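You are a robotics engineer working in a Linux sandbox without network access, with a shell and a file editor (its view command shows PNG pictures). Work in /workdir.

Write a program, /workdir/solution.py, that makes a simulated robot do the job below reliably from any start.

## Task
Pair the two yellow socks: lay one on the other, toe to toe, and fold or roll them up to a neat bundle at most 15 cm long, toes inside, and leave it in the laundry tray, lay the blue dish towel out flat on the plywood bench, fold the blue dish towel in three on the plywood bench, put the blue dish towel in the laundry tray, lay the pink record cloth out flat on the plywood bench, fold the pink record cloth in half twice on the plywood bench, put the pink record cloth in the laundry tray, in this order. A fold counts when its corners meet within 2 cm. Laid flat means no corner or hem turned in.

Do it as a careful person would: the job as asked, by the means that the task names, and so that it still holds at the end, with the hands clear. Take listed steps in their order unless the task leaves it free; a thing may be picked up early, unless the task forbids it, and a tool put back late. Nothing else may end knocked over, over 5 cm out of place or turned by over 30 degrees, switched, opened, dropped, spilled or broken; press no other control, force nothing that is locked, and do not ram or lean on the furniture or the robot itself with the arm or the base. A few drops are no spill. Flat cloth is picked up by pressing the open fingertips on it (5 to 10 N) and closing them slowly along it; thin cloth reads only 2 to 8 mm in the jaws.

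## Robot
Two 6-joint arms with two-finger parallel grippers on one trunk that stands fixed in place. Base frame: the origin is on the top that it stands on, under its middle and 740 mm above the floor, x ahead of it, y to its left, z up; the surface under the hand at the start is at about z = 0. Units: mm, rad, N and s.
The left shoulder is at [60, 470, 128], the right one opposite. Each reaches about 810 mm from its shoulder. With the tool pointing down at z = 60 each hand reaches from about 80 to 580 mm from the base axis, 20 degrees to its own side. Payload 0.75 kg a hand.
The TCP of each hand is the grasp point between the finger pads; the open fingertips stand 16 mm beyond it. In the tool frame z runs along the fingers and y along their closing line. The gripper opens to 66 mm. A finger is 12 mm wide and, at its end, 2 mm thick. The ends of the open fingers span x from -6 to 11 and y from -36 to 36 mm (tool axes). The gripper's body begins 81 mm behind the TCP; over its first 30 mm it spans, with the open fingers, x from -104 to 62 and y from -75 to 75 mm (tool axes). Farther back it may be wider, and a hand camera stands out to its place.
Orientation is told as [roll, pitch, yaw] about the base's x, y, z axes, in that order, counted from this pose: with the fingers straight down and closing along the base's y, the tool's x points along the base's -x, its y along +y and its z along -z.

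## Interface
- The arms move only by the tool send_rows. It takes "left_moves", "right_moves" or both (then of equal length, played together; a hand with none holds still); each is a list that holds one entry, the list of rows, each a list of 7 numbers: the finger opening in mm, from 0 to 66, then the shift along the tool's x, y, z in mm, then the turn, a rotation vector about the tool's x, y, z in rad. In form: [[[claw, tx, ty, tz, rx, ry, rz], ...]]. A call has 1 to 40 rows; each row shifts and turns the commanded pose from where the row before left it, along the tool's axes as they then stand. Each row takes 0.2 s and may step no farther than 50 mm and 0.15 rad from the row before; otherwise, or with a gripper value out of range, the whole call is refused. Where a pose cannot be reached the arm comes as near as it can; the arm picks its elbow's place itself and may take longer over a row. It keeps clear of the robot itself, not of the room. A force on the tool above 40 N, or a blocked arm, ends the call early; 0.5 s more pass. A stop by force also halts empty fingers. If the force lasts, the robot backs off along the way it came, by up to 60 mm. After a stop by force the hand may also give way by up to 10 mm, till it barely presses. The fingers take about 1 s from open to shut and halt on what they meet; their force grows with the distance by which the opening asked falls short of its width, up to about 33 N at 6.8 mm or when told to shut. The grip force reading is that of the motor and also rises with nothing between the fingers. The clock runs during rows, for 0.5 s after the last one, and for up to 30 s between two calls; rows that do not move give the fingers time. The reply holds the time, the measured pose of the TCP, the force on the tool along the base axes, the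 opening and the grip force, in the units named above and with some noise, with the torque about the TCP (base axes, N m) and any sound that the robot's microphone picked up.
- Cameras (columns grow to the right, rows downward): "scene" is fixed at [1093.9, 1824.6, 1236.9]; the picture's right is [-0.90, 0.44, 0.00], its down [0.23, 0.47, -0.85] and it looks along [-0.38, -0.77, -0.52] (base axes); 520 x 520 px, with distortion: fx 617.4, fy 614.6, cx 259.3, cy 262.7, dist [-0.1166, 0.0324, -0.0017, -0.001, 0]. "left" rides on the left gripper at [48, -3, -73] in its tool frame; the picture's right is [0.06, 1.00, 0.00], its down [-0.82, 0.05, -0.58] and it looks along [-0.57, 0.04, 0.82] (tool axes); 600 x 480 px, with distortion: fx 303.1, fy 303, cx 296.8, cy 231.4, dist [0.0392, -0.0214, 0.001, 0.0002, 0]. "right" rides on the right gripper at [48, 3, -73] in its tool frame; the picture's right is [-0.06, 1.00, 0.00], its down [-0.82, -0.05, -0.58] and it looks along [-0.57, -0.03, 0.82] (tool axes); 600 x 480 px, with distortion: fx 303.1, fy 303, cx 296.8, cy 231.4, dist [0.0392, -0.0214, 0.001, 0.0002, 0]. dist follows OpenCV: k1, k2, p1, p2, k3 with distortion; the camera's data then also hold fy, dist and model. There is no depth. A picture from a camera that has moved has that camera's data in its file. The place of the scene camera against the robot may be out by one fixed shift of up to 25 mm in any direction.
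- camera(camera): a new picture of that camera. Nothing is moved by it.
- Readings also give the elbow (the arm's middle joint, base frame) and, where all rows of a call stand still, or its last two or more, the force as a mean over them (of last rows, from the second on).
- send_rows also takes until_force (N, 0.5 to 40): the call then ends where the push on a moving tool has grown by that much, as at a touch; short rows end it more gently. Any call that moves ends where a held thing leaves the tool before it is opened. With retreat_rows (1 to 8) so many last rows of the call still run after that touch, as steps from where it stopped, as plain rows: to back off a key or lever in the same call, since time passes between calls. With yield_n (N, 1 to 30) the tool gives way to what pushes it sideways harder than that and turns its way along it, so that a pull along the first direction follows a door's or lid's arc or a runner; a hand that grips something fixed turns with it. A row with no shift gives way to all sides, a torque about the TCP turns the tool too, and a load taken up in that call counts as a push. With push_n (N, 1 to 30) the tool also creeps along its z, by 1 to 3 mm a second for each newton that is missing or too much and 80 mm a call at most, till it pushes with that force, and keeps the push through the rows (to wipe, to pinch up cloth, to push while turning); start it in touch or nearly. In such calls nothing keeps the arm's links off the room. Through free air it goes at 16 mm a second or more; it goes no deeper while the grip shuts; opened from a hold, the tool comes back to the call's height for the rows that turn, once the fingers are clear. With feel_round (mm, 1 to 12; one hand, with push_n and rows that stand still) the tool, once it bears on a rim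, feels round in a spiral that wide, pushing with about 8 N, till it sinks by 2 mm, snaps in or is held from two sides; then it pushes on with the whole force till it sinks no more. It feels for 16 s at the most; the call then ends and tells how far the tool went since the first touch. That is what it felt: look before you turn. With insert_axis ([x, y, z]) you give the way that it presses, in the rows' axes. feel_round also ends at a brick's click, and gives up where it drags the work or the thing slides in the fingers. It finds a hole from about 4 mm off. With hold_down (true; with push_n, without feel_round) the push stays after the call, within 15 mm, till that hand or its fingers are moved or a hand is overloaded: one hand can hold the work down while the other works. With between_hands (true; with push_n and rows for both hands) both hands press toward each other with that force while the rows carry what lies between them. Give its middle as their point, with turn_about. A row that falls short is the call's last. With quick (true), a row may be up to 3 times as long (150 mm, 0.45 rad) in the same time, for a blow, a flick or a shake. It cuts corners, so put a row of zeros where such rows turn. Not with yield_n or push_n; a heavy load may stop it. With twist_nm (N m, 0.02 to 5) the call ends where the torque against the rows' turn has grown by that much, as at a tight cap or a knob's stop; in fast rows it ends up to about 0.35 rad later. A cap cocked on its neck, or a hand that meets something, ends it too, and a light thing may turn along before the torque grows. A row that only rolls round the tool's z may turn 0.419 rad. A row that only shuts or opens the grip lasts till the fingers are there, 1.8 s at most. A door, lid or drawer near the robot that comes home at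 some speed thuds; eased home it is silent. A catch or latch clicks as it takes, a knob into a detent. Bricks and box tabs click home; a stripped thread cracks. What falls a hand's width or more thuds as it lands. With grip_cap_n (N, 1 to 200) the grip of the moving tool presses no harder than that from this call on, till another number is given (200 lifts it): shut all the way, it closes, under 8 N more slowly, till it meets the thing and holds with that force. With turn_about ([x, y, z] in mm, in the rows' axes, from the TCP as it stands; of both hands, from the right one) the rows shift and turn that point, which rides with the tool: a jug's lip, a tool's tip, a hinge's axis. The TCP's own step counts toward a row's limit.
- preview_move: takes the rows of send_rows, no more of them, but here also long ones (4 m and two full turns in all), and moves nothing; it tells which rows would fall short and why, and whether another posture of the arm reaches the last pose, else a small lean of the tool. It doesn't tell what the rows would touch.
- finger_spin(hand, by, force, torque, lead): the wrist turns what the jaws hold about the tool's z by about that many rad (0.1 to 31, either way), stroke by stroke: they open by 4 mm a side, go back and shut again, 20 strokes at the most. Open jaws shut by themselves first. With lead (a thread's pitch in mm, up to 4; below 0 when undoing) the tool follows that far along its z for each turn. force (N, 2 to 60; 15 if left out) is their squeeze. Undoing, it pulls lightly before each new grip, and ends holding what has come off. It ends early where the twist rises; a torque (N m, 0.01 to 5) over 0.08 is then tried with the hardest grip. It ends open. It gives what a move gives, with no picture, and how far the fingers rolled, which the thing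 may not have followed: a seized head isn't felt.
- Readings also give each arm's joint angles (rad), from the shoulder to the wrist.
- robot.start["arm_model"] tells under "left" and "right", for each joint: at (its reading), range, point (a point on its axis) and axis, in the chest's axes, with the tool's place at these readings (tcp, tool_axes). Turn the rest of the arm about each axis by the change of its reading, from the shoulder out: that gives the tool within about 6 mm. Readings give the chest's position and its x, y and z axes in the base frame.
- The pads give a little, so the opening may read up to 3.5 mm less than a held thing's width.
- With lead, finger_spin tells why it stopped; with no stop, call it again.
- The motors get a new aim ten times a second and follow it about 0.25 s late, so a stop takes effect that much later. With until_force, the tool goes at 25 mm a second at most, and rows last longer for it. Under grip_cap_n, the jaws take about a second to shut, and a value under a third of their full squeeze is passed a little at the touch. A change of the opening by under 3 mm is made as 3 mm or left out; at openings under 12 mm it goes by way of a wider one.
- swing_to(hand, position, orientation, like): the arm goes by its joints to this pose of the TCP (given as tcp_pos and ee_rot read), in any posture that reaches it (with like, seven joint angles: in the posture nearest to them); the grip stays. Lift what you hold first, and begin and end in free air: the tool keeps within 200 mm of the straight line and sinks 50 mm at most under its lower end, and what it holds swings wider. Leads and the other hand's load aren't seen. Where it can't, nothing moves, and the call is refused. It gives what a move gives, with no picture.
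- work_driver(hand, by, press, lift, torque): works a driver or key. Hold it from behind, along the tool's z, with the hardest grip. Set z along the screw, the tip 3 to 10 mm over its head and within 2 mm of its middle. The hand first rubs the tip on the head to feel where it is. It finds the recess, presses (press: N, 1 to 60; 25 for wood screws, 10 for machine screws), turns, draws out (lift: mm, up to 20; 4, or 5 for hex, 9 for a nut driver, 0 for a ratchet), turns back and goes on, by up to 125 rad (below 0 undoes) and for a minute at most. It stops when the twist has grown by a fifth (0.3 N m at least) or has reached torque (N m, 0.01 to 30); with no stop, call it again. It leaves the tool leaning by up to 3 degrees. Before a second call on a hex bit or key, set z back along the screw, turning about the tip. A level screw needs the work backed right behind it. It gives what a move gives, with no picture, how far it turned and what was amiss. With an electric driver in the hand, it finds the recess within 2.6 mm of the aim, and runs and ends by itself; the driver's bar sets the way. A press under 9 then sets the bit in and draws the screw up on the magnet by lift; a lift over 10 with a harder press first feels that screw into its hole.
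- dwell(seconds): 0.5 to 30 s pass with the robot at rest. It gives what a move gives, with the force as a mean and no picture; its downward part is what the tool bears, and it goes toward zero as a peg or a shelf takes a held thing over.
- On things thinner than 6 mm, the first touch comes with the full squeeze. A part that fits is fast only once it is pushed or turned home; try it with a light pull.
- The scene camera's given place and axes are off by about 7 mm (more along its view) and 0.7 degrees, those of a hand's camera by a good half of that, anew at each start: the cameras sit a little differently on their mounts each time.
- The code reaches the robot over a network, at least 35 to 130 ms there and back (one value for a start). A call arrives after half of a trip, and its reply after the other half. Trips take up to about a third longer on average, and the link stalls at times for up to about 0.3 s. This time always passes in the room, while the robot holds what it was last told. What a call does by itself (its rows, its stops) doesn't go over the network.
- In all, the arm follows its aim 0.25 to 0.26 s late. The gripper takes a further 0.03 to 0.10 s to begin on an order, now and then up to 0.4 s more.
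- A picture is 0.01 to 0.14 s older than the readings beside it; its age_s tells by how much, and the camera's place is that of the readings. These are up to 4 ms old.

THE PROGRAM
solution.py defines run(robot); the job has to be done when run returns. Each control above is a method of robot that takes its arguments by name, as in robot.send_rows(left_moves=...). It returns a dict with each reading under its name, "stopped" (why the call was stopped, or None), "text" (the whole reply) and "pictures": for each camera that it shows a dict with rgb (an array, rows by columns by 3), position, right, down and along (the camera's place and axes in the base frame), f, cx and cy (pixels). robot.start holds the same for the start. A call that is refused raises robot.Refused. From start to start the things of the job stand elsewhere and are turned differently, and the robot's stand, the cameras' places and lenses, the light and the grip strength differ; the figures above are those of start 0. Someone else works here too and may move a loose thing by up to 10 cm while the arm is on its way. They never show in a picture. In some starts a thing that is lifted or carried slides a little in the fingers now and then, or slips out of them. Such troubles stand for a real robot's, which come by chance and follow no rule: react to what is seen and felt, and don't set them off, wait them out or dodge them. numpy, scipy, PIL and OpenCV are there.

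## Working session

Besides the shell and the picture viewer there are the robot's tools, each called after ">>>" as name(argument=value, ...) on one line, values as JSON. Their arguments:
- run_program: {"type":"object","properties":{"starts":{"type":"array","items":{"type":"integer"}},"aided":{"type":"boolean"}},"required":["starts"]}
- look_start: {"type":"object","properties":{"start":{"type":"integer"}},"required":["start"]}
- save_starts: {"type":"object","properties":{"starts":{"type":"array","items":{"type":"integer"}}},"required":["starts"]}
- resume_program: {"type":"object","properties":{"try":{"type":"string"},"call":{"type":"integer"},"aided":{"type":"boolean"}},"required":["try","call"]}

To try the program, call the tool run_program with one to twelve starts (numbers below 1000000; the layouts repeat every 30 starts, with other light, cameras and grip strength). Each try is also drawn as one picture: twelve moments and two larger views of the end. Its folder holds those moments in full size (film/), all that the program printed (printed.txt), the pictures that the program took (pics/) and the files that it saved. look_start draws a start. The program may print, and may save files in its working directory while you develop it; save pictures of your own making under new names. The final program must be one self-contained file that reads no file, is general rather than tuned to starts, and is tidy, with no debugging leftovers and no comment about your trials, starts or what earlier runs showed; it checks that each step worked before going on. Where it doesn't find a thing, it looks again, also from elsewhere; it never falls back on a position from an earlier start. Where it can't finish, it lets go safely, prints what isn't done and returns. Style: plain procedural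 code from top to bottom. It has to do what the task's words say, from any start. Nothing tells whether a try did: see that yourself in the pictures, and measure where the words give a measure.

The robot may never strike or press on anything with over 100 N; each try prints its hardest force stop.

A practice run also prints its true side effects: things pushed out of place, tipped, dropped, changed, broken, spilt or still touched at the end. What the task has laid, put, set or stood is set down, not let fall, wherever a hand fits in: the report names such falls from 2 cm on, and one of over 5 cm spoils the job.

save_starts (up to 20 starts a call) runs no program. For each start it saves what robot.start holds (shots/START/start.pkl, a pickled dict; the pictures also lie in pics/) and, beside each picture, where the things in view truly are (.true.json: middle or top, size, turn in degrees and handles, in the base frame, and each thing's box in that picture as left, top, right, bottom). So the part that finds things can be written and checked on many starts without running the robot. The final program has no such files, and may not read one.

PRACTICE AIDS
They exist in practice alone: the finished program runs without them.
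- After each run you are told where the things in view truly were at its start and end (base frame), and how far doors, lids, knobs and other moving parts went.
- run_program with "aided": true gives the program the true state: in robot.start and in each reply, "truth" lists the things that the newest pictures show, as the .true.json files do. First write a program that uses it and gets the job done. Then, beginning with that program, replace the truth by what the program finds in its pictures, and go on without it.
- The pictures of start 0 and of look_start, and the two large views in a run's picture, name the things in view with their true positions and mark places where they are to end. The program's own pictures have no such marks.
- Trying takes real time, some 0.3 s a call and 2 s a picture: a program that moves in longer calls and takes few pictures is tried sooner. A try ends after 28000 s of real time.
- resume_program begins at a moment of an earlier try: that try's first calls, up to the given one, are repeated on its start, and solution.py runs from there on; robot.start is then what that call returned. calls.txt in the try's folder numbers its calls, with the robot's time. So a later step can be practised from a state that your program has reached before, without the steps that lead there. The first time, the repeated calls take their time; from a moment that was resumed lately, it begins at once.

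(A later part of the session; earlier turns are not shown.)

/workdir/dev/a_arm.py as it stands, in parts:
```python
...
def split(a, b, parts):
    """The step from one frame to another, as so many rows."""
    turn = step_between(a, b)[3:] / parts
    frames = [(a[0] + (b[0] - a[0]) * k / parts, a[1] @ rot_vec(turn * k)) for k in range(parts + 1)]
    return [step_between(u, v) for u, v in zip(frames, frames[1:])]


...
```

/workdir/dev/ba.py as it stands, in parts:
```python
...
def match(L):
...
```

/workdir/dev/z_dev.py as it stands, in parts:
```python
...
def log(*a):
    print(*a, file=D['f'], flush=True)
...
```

```bash
cd /workdir/dev; cat dry.py x7.py off.py; cat ref.json | head -c 600; grep -h "RES tray" ../runs/027_*/log.txt | awk '{print}' | sort -u -k3,4 | head -30 | cut -c1-120
```

```text
"""dry run against a kinematic stand-in with a still, painted bench, to catch crashes"""
import sys,pickle,json,os,numpy as np,runpy,cv2
from scipy.spatial.transform import Rotation as Rot
s=sys.argv[1]; st=pickle.load(open(f'/workdir/shots/{s}/start.pkl','rb'))
st['truth']=json.load(open(f'/workdir/shots/{s}/pics/000_scene.true.json'))['things']
os.makedirs('/tmp/dry',exist_ok=True); os.chdir('/tmp/dry')
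g=runpy.run_path('/workdir/solution.py'); G=g['run'].__globals__
R0=np.diag([-1.,1,-1])
bench=np.zeros((900,1400,3),np.uint8); bench[:]=(190,160,115)
def paint(pts,c): cv2.fillPoly(bench,[np.int32([(y+700,x) for x,y in pts])],c)
paint([(280,280),(630,280),(630,600),(280,600)],(225,225,225))
for a in sys.argv[2:]:
    if a=='blue': paint([(160,-130),(560,-130),(560,145),(160,145)],(60,100,160)); paint([(250,-200),(330,-200),(330,-380),(250,-380)],(175,95,115))
    if a=='pink': paint([(190,-65),(440,-65),(440,185),(190,185)],(175,95,115))
    if a=='half': paint([(190,-65),(320,-65),(320,195),(190,195)],(175,95,115))
    if a=='heap': paint([(520,-180),(620,-240),(600,-400),(550,-447),(500,-330)],(60,100,160)); paint([(250,-200),(330,-170),(350,-380),(250,-380)],(175,95,115))
    if a=='sock':
        paint([(250,-200),(330,-200),(330,-380),(250,-380)],(175,95,115))
        cv2.polylines(bench,[np.int32([(y+700,x) for x,y in [(420,-165),(330,-51),(400,120)]])],False,(200,160,50),75)
        cv2.polylines(bench,[np.int32([(y+700,x) for x,y in [(170,-30),(180,230)]])],False,(200,160,50),65)
def frames(r,h): return np.array(r[h+'_tcp_pos'],float),Rot.from_euler('xyz',r[h+'_ee_rot']).as_matrix()@R0
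class Robot:
    Refused=RuntimeError
    def __init__(s): s.start=st; s.r=dict(st,text='')
    def send_rows(s,**k):
        r=dict(s.r)
        for h in ('left','right'):
            for row in k.get(h+'_moves',[[]])[0]:
                m=3 if k.get('quick') else 1
                assert np.linalg.norm(row[1:4])<=50*m and np.linalg.norm(row[4:])<=0.15*m and 0<=row[0]<=66,row
                p,R=frames(r,h); p=p+R@row[1:4]; R=R@Rot.from_rotvec(row[4:]).as_matrix()
                r[h+'_tcp_pos']=p; r[h+'_ee_rot']=Rot.from_matrix(R@R0).as_euler('xyz'); q=G['inverse'](h,p,R); q[[0,3,5]]*=-G['SIDE'][h]
                r[h+'_joint angles']=np.insert(q,2,0); r[h+'_opening']=max(row[0],2); r[h+'_contact_force']=[0,0,10]; r[h+'_gripper_force']=20*(row[0]==0)
        r['time_s']=round(r['time_s']+0.55+0.2*len(k.get('left_moves',k.get('right_moves'))[0]),1); s.r=r; return r
    def camera(s,camera):
        if camera=='scene': return st
        c=dict(st['pictures'][camera]); p0,R_0=frames(st,camera); p,R=frames(s.r,camera); M=R@R_0.T
        c['position']=p+M@(np.array(c['position'])-p0)
        for k in ('right','down','along'): c[k]=M@c[k]
        u,v=np.meshgrid(np.arange(600.),np.arange(480.)); d=((u-c['cx'])/c['f'])[...,None]*c['right']+((v-c['cy'])/c['f'])[...,None]*c['down']+c['along']
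        P=c['position']+d*(c['position'][2]/np.maximum(-d[...,2:],1e-3)); c['dist']=[0]*5
        c['rgb']=cv2.remap(bench,np.float32(P[...,1]+700),np.float32(P[...,0]),1)
        return dict(pictures={camera:c},truth=st['truth'])
def cal(p):
    f=np.full((480,600),255,np.uint8)
    for o in G['FINGER_OUTLINES']: cv2.fillPoly(f,[np.array(o)],0)
    G['S']['free']=dict(left=f,right=f)
G['calibrate']=cal; G['keep']=lambda*a:0
def lw(p): G['S']['wood']={h:np.log(np.array([192,117])/162) for h in ('left','right')}
G['learn_bench']=lambda p:(lw(p),G['S'].update(bench=np.ones((410,650),bool)))
g['run'](Robot())
def main(robot):
    s, pics = setup(robot); global has_size; has_size = lambda *a: True; log('RES', s)
    import sys
    if 'blue' in sys.argv:
        sh = find('blue', overview())[0]
        lay(TOWEL, sh, *best_hold(TOWEL, sh, 0, []))
        for w in (1, -1): fold_in_three(sh, vec(w, 0))
        put_in_tray(find('pink', pics)[0], 85, 88, 15.0, 50)
    if 'pink' in sys.argv:
        sh = find('pink', overview())[0]; lay(RECORD_CLOTH, sh, *best_hold(RECORD_CLOTH, sh, 0, [vec(0, 0)]))
        sh, held = flatten(RECORD_CLOTH, sh)
        fold_in_half(sh, vec(1, 0), vec(420, 0), 0.9, TUNE['one'])
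    if 'half' in sys.argv:
        sh = find('pink', overview())[0]; fold_in_half(sh, vec(0, 1), vec(380, 110), 2.55, TWO); fold_in_half(sh, vec(0, 1), vec(380, 110), 1.55, TWO); put_in_tray(sh, 85, -52, 2.0, 36)
    if 'sock' in sys.argv: clear_socks(); pair_socks(overview(60))
"""offline helpers: load the parts and saved pictures"""
import pickle,glob,cv2,numpy as np,os
def parts(*names):
    G={'trace_move':lambda*a:0,'trace_snap':lambda*a:0,'log':print,'show':lambda*a,**k:0}
    for n in names: exec(compile(open(f'/workdir/dev/{n}.py').read(),n,'exec'),G)
    return G
def load(G,f):
    d=pickle.load(open(f,'rb'))
    for p in d['pics']: p['rgb']=cv2.imdecode(p['rgb'],1)
    G['S'].update(d['S']); return d
def tile(ims,k,name='/workdir/pics/v.png',rgb=True):
    h=max(i.shape[0] for i in ims); w=max(i.shape[1] for i in ims); a=[]
    for i in ims:
        c=np.zeros((h,w,3),np.uint8); c[:i.shape[0],:i.shape[1]]=i if i.ndim==3 else i[...,None]; a.append(c)
    while len(a)%k: a.append(a[0]*0)
    im=np.vstack([np.hstack(a[i:i+k]) for i in range(0,len(a),k)]); cv2.imwrite(name,im[...,::-1] if rgb else im)
def mosaic(G,pics,z=2.):
    t=0;w=0
    for p in pics:
        rgb,wt=G['warped'](p,z); t=t+rgb*wt[...,None]; w=w+wt
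    return np.ascontiguousarray(np.clip(t/(w[...,None]+1e-12),0,255).astype(np.uint8))
def px(G,p,k=1): 
    q=((np.asarray(p)[...,:2]-G['ORIGIN'])/G['CELL']+0.5)*k-0.5; return np.round(q[...,::-1]).astype(np.int32)
def free(G):
    f=np.full((480,600),255,np.uint8)
    for o in G['FINGER_OUTLINES']: cv2.fillPoly(f,[np.array(o)],0)
    G['S']['free']=dict(left=f,right=f)
[[488.0, 440.0], [484.0, 447.0], [403.0, 449.0], [482.0, 432.0], [386.0, 456.0], [443.0, 432.0], [464.0, 410.0], [501.0, 439.0], [498.0, 444.0], [444.0, 451.0], [456.0, 435.0], [451.0, 423.0], [473.0, 428.0], [415.0, 445.0], [458.0, 423.0], [471.0, 409.0], [498.0, 415.0], [468.0, 443.0], [495.0, 410.0], [462.0, 408.0], [406.0, 445.0], [445.0, 440.0], [435.0, 430.0], [449.0, 439.0], [467.0, 403.0], [431.0, 454.0], [456.0, 415.0], [448.0, 449.0], [470.0, 443.0], [494.0, 410.0]]RES tray (array([400., 442.]), np.float64(-3.0)) 0.8 [406.0, 445.0, 18.0] 87.0
RES tray (array([444., 422.]), np.float64(2.0)) 0.67 [451.0, 423.0, 18.0] 92.0
RES tray (array([444., 424.]), np.float64(2.0)) 0.81 [450.0, 424.0, 18.0] 91.0
RES tray (array([450., 432.]), np.float64(-4.0)) 0.88 [456.0, 435.0, 18.0] 86.0
RES tray (array([450., 436.]), np.float64(-3.0)) 0.79 [456.0, 435.0, 18.0] 86.0
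RES tray (array([450., 438.]), np.float64(7.0)) 0.8 [449.0, 439.0, 18.0] 98.0
RES tray (array([452., 438.]), np.float64(-4.0)) 0.76 [458.0, 438.0, 18.0] 86.0
RES tray (array([452., 450.]), np.float64(5.0)) 0.82 [448.0, 449.0, 18.0] 95.0
RES tray (array([454., 454.]), np.float64(5.0)) 0.72 [450.0, 454.0, 18.0] 95.0
RES tray (array([460., 408.]), np.float64(5.0)) 0.65 [462.0, 408.0, 18.0] 95.0
RES tray (array([460., 412.]), np.float64(4.0)) 0.69 [462.0, 408.0, 18.0] 95.0
RES tray (array([460., 424.]), np.float64(4.0)) 0.66 [463.0, 420.0, 18.0] 94.0
RES tray (array([464., 410.]), np.float64(0.0)) 0.86 [465.0, 405.0, 18.0] 89.0
RES tray (array([464., 412.]), np.float64(-6.0)) 0.86 [466.0, 415.0, 18.0] 85.0
RES tray (array([466., 408.]), np.float64(0.0)) 0.85 [467.0, 403.0, 18.0] 89.0
RES tray (array([466., 414.]), np.float64(0.0)) 0.87 [467.0, 409.0, 18.0] 89.0
RES tray (array([468., 420.]), np.float64(-5.0)) 0.84 [458.0, 423.0, 18.0] 85.0
RES tray (array([476., 432.]), np.float64(0.0)) 0.87 [482.0, 432.0, 18.0] 89.0
RES tray (array([496., 446.]), np.float64(-7.0)) 0.65 [498.0, 444.0, 18.0] 82.0
RES tray (array([500., 408.]), np.float64(-6.0)) 0.77 [498.0, 415.0, 18.0] 84.0
RES tray (array([500., 448.]), np.float64(-7.0)) 0.74 [498.0, 444.0, 18.0] 82.0
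RES tray (array([502., 408.]), np.float64(-7.0)) 0.78 [498.0, 415.0, 18.0] 84.0
RES tray (array([502., 456.]), np.float64(-8.0)) 0.69 [502.0, 451.0, 18.0] 82.0
RES tray (array([504., 412.]), np.float64(-7.0)) 0.72 [501.0, 418.0, 18.0] 84.0
```

```bash
cd /workdir/dev; ls ../runs/023_start*/pics | head -5; for d in ../runs/027_start114 ; do grep -n "cam\|RES hang\|RES scooped\|RES ridge\|RES laid" $d/log.txt | grep -B2 "RES" | cut -c1-60 | head -40; ls $d/pics | wc -l;  ls $d/pics | head -3; done
```

```text
../runs/023_start30/pics:
000_left.json
000_left.png
000_right.json
000_right.png
210:[159] cam left
211:[160] cam right
212:RES ridge view 22 t 215.1 [[460, 127, 1], [432, -124, 17
214:[162] cam left
215:[163] cam right
216:RES hang view 22 t 216.8 [[246, 125, 39], [242, -126, 45
221:[167] cam left
222:RES laid view 22 t 223.0 [[308, 132, 3], [299, -129, 1],
--
245:[186] cam left
249:[188] cam left
250:RES ridge view 25 t 252.0 [[332, 114, 2], [309, -118, 1]
252:[190] cam left
253:RES hang view 25 t 253.6 [[358, -96, 1], [355, -88, 1], 
--
268:[202] cam left
278:[210] cam left
279:RES scooped view 30 t 279.2 [[336, -47, 1], [334, -25, 1
--
411:[305] cam left
412:[306] cam right
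413:RES ridge view 54 t 409.8 [[241, -147, 1], [242, 123, 1]
418:[310] cam left
419:RES laid view 54 t 415.3 [[451, -145, 2], [461, 122, 1],
--
436:[325] cam left
446:[333] cam left
447:RES scooped view 60 t 443.9 [[443, -144, 2], [472, 112, 
202
000_left.json
000_left.png
000_right.json
```

```bash
cd /workdir/dev; ls ../runs/027_start114/pics | grep png | tr '\n' ' '; python3 - <<'E'
import cv2,glob,numpy as np,re
d='/workdir/runs/027_start114'
cams=[l.split()[0][1:-1] for l in open(d+'/log.txt') if re.match(r'\[\d+\] cam',l)]
fs=sorted(glob.glob(d+'/pics/*.png'))[3:]
print(len(cams),len(fs))
ims=[cv2.imread(fs[cams.index(k)]) for k in ('186','190','210')]
cv2.imwrite('/workdir/pics/v.png',np.hstack(ims))
E
```

```text
000_left.png 000_right.png 000_scene.png 002_left.png 003_right.png 005_left.png 006_right.png 009_left.png 010_right.png 012_left.png 013_right.png 015_left.png 016_right.png 019_left.png 020_right.png 022_left.png 023_right.png 044_right.png 047_right.png 070_left.png 071_right.png 073_left.png 074_right.png 095_left.png 096_right.png 099_left.png 100_right.png 117_left.png 118_right.png 120_left.png 121_right.png 140_left.png 141_right.png 143_left.png 144_right.png 165_left.png 166_right.png 173_left.png 174_right.png 177_left.png 179_left.png 180_right.png 185_left.png 188_left.png 189_right.png 191_left.png 192_right.png 196_left.png 205_left.png 206_right.png 208_left.png 217_left.png 220_left.png 222_left.png 227_left.png 228_right.png 230_left.png 233_left.png 235_left.png 243_left.png 248_left.png 250_left.png 252_left.png 254_right.png 256_right.png 258_right.png 273_left.png 274_right.png 276_left.png 277_right.png 295_left.png 296_right.png 298_right.png 300_left.png 301_right.png 315_left.png 316_right.png 318_right.png 320_left.png 327_left.png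 328_right.png 330_right.png 332_left.png 334_left.png 335_right.png 337_left.png 338_right.png 343_left.png 345_left.png 346_right.png 351_left.png 357_left.png 358_right.png 360_right.png 362_left.png 364_left.png 366_left.png 375_left.png 379_left.png 381_left.png 383_left.png 98 98
```

View /workdir/pics/v.png

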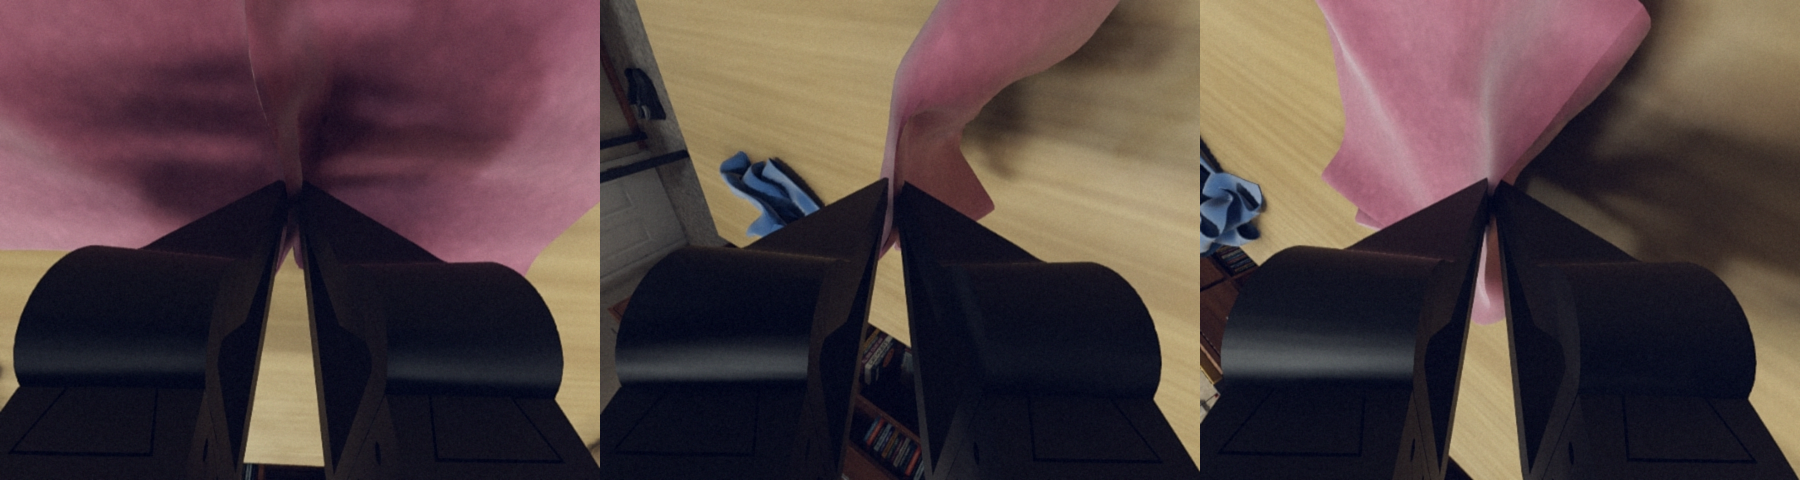

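```bash
cd /workdir/dev; mkdir -p old6; cp a_arm.py b_cam.py d_see.py c_hand.py e_cloth.py f_sock.py g_run.py old6/; sed -n '/^def sweep_up/,/^def pinch/p' old4/c_hand.py; sed -n '/^def flip/,/^# ---/p' old4/c_hand.py;  sed -n '/^def take_crease/,/^def has_size/p' old5/e_cloth.py
```

```text
def sweep_up(targets, ways, opening, top, force):
    """Sets one finger of each hand on its target and sweeps the cloth up against it with the other, along `ways`."""
    starts = {h: shifted(p, -opening / 2 * ways[h]) for h, p in targets.items()}
    above = {h: raised(p, top + 60) for h, p in starts.items()}
    if not (move({**above, 'grip': dict.fromkeys(targets, opening), 'speed': FAST}) and press(starts, top + 16, force)):
        return False
    info = {h: f"err={(where(h) - starts[h])[:2].round(0)} z={where(h)[2]:.0f} F={S['last'][h + '_contact_force'][2]}" for h in targets}  #DEV
    shut = {h: shifted(S['aim'][h], opening / 2 * ways[h]) for h in targets}
    lifted = {h: raised(p, p[2] + S['floor'][h] + 30) for h, p in targets.items()}
    closed = dict.fromkeys(targets, 0)
    if not move({**shut, 'grip': closed, 'rows': 6}, {'rows': 2}, {**lifted, 'speed': 60}, {'rows': 1}):
        move({'grip': closed}, {**lifted, 'speed': 60})
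    log('RES pinch', opening, force, {h: info[h] + f" -> {state(h)} off={(where(h) - targets[h])[:2].round(0)} lean={targets[h][4:]} roll={S['roll'][h]:.3f}" for h in targets})  #DEV
    return True


def pinch(shape, targets, inward, opening, top):
def flip(places, opening=26):
    """Folds the held edge over to the places, along a path on which the cloth hangs without pulling."""
    starts = S['aim']
    half = np.mean([norm((places[h] - starts[h])[:2]) for h in places]) / 2
    legs = [{**{h: raised(starts[h] + share * (p - starts[h]), p[2] + 18 + rise * half) for h, p in places.items()}, 'speed': 170}
            for share, rise in ((0.12, 0.25), (0.36, 0.64), (0.5, 0.7), (0.66, 0.58), (0.95, 0.05))]
    return set_down(legs, places, opening)


# ---------------------------------------------------------------- taking hold of a heap or a pile
def take_crease(shape, way, share):
    """Pinches a ridge up along the line at this share of a cloth's length; returns the grips, or None."""
    box = box_of(shape, way)
    grips = grips_across(box, share, TUNE['ridge'] / 2)
    here = take(boxed(shape, box), grips, dict.fromkeys(grips, 0.0), TUNE['ridge'])
    note(f"fold {way} {box.reshape(4, 2).round(0).tolist()} here {here}", shape['colour']); peek('ridge', grips)  #DEV
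    return grips if here else None


def fold_in_three(shape, way):
    """Takes a cloth a third along `way` and lays that crease on the far hem, the first third trailing on top."""
    box = box_of(shape, way)
    ends = grips_across(box, 1.0, 4 - TUNE['ridge'] / 2)
    there = sight(boxed(shape, box), stances(ends, dict.fromkeys(ends, 0.0)), ends)
    if there and take_crease(shape, way, 1 / 3):
        places = {h: pose(at + there[h], 10, S['aim'][h][3], S['aim'][h][4:]) for h, (at, inward) in ends.items()}
        if flip({h: leaning_back(h, p, ends[h][1]) for h, p in places.items()}):
            snap('left'); note('laid', shape['colour'])  #DEV
            stroke({h: (p[:2] - PIN * ends[h][1], -ends[h][1]) for h, p in places.items()})
    return find(shape['colour'], overview(shape['centre'][1]), 6.0)[0]


def fold_in_half(shape, way, goal):
    """Lifts a cloth by its middle line till both halves hang, and lays them down along `way`, the crease at the goal."""
    grips = take_crease(shape, way, 0.5)
    if grips:
        gap, turn = hand_gap() * (len(grips) == 2), wrap(angle_of(way) - angle_of(grips['left'][1]))
        places = {h: leaning_back(h, pose(goal + vec(0, SIDE[h] * gap / 2), 8, S['aim'][h][3] + turn, S['aim'][h][4:]), way) for h in grips}
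        carry(*hoist({h: raised(shifted(p, -200 * way), 160) for h, p in places.items()})); peek('hang', grips); note('hang', shape['colour'])  #DEV
        if spread(places, 200 * way, 115, 30) and gap:
            snap('left'); note('laid', shape['colour'])  #DEV
            stroke({h: (p[:2] - PIN * way, -way) for h, p in places.items()})
    return find(shape['colour'], overview(shape['centre'][1]), 6.0)[0]


def has_size(shape, size):
```

```bash
cd /workdir/dev; grep -h "RES pinch 66" ../runs/023_*/log.txt | sed -e 's/lean.*//' | cut -c1-120 | head -30; echo; grep -h -B0 "RES pinch \(66\|58\|56\) 1[036] 2.0" ../runs/027_*/log.txt | sed -e 's/lean.*//' | cut -c1-120; python3 fl.py 027 blue | grep "size\|==" | cut -c1-150
```

```text
RES pinch 66.0 7 {'left': 'err=[ 1. -3.] z=16 F=15.5 -> 7.4/16.6 off=[-2.  2.] 
RES pinch 66.0 7 {'left': 'err=[1. 2.] z=5 F=16.5 -> 5.2/4.3 off=[-4.  8.] 
RES pinch 66.0 7 {'left': 'err=[-3.  3.] z=2 F=7.2 -> 11.9/21.8 off=[2. 3.] 
RES pinch 66.0 7 {'left': 'err=[0. 2.] z=4 F=11.9 -> 9.9/28.8 off=[2. 5.] 
RES pinch 66.0 7 {'left': 'err=[2. 1.] z=15 F=10.6 -> 5.0/14.6 off=[0. 2.] 
RES pinch 66.0 7 {'left': 'err=[-1.  0.] z=4 F=12.0 -> 4.0/23.5 off=[3. 2.] 
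RES pinch 66.0 7 {'left': 'err=[-2.  1.] z=3 F=12.4 -> 9.5/21.8 off=[-2.  2.] 
RES pinch 66.0 7 {'left': 'err=[2. 1.] z=8 F=8.2 -> 7.3/22.1 off=[0. 4.] 
RES pinch 66.0 7 {'left': 'err=[-1.  1.] z=5 F=12.0 -> 3.2/21.8 off=[-3.  4.] 
RES pinch 66.0 7 {'left': 'err=[ 1. -0.] z=5 F=9.3 -> 2.8/21.7 off=[-1.  2.] 
RES pinch 66.0 7 {'left': 'err=[-1.  3.] z=5 F=7.2 -> 6.0/18.6 off=[1. 3.] 
RES pinch 66.0 7 {'left': 'err=[-2. -2.] z=5 F=13.2 -> 3.7/26.0 off=[1. 3.] 
RES pinch 66.0 7 {'left': 'err=[-0.  4.] z=3 F=12.8 -> 3.2/6.9 off=[4. 2.] 
RES pinch 66.0 7 {'left': 'err=[-0.  1.] z=5 F=12.6 -> 3.5/24.7 off=[2. 3.] 
RES pinch 66.0 7 {'left': 'err=[ 0. -0.] z=5 F=12.1 -> 8.8/25.4 off=[3. 2.] 
RES pinch 66.0 7 {'left': 'err=[-0.  3.] z=5 F=17.8 -> 4.4/7.2 off=[3. 6.] 
RES pinch 66.0 7 {'left': 'err=[2. 2.] z=6 F=10.0 -> 3.0/7.7 off=[4. 6.] 
RES pinch 66.0 7 {'left': 'err=[-1.  3.] z=5 F=14.8 -> 6.7/9.2 off=[4. 4.] 
RES pinch 66.0 7 {'left': 'err=[1. 1.] z=6 F=8.1 -> 2.9/5.0 off=[8. 1.] 

RES pinch 66 16 2.0 {'left': 'err=[ 2. -1.] z=-1 F=17.2 -> 8.1/14.7 
--
RES pinch 66 10 2.0 {'left': 'err=[-2. -1.] z=-2 F=11.3 -> 4.4/26.3 
--
RES pinch 56 10 2.0 {'left': 'err=[1. 1.] z=5 F=15.6 -> 2.1/33.2 
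--
RES pinch 66 10 2.0 {'left': 'err=[2. 0.] z=5 F=12.9 -> 4.7/21.2 
--
RES pinch 58 16 2.0 {'left': 'err=[0. 2.] z=1 F=19.8 -> 3.4/24.3 
--
RES pinch 56 16 2.0 {'left': 'err=[-0.  2.] z=3 F=22.4 -> 2.1/33.2 
--
RES pinch 58 16 2.0 {'left': 'err=[-3. -2.] z=3 F=17.8 -> 8.3/29.7 
--
RES pinch 58 10 2.0 {'left': 'err=[-1.  1.] z=7 F=12.0 -> 10.4/22.9 
--
RES pinch 66 10 2.0 {'left': 'err=[-1.  1.] z=1 F=14.9 -> 8.2/23.5 
--
RES pinch 58 16 2.0 {'left': 'err=[-0. -1.] z=2 F=16.6 -> 3.5/24.0 
== start93
== start96
   size [139.82 292.17] fill 0.94  v34 [[566,150,1],[575,-114,1],[434,-124,1],[431,147,2]] top 12 
   size [138.4 2814] fill 0.98  v40 [[457,537,5],[441,262,5],[306,280,6],[330,550,7]] top 26 
== start98
   size [1417 279.74] fill 0.99  v58 [[585,-135,2],[579,138,8],[445,141,2],[448,-134,1]] top 18 
   size [140.5 276.8] fill 0.97  v64 [[489,312,6],[484,585,5],[372,598,5],[353,323,10]] top 24 
== start100
   size [142.98 269.78] fill 0.97  v66 [[433,-131,1],[446,140,1],[582,133,1],[555,-120,1]] top 17 
   size [140.75 289.43] fill 0.93  v72 [[277,309,6],[322,572,5],[437,543,5],[416,284,27]] top 32 
== start101
   size [156.13 279.42] fill 0.95  v51 [[450,154,5],[405,-114,15],[542,-140,1],[590,122,12]] top 30 
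   size [155.22 284.53] fill 0.91  v57 [[303,566,5],[301,307,44],[382,266,14],[444,518,12]] top 44 
== start104
== start106
   size [161.64 295.34] fill 0.90  v60 [[539,163,3],[566,-105,2],[424,-139,2],[384,134,1]] top 27 
   size [160.56 287.1 ] fill 0.92  v66 [[481,540,6],[489,266,5],[351,274,40],[390,507,5]] top 40 
== start109
   size [139.39 286.27] fill 0.95  v61 [[481,147,12],[443,-115,7],[580,-138,1],[594,136,1]] top 19 
   size [147.66 288.47] fill 0.91  v67 [[334,546,29],[301,284,31],[423,260,26],[385,465,5]] top 31 
== start110
== start113
== start114
   size [141.42 280.53] fill 0.98  v57 [[443,-143,2],[455,123,1],[592,125,1],[580,-143,2]] top 19 
   size [142.41 2816] fill 0.96  v63 [[306,269,9],[333,537,5],[458,528,5],[442,255,5]] top 29 
== start117
   size [1666 275.28] fill 0.92  v51 [[569,137,1],[563,-134,5],[423,-139,6],[414,120,18]] top 23 
   size [153.69 319.95] fill 0.79  v57 [[453,320,19],[438,239,1],[337,280,50],[290,536,20]] top 50 
```

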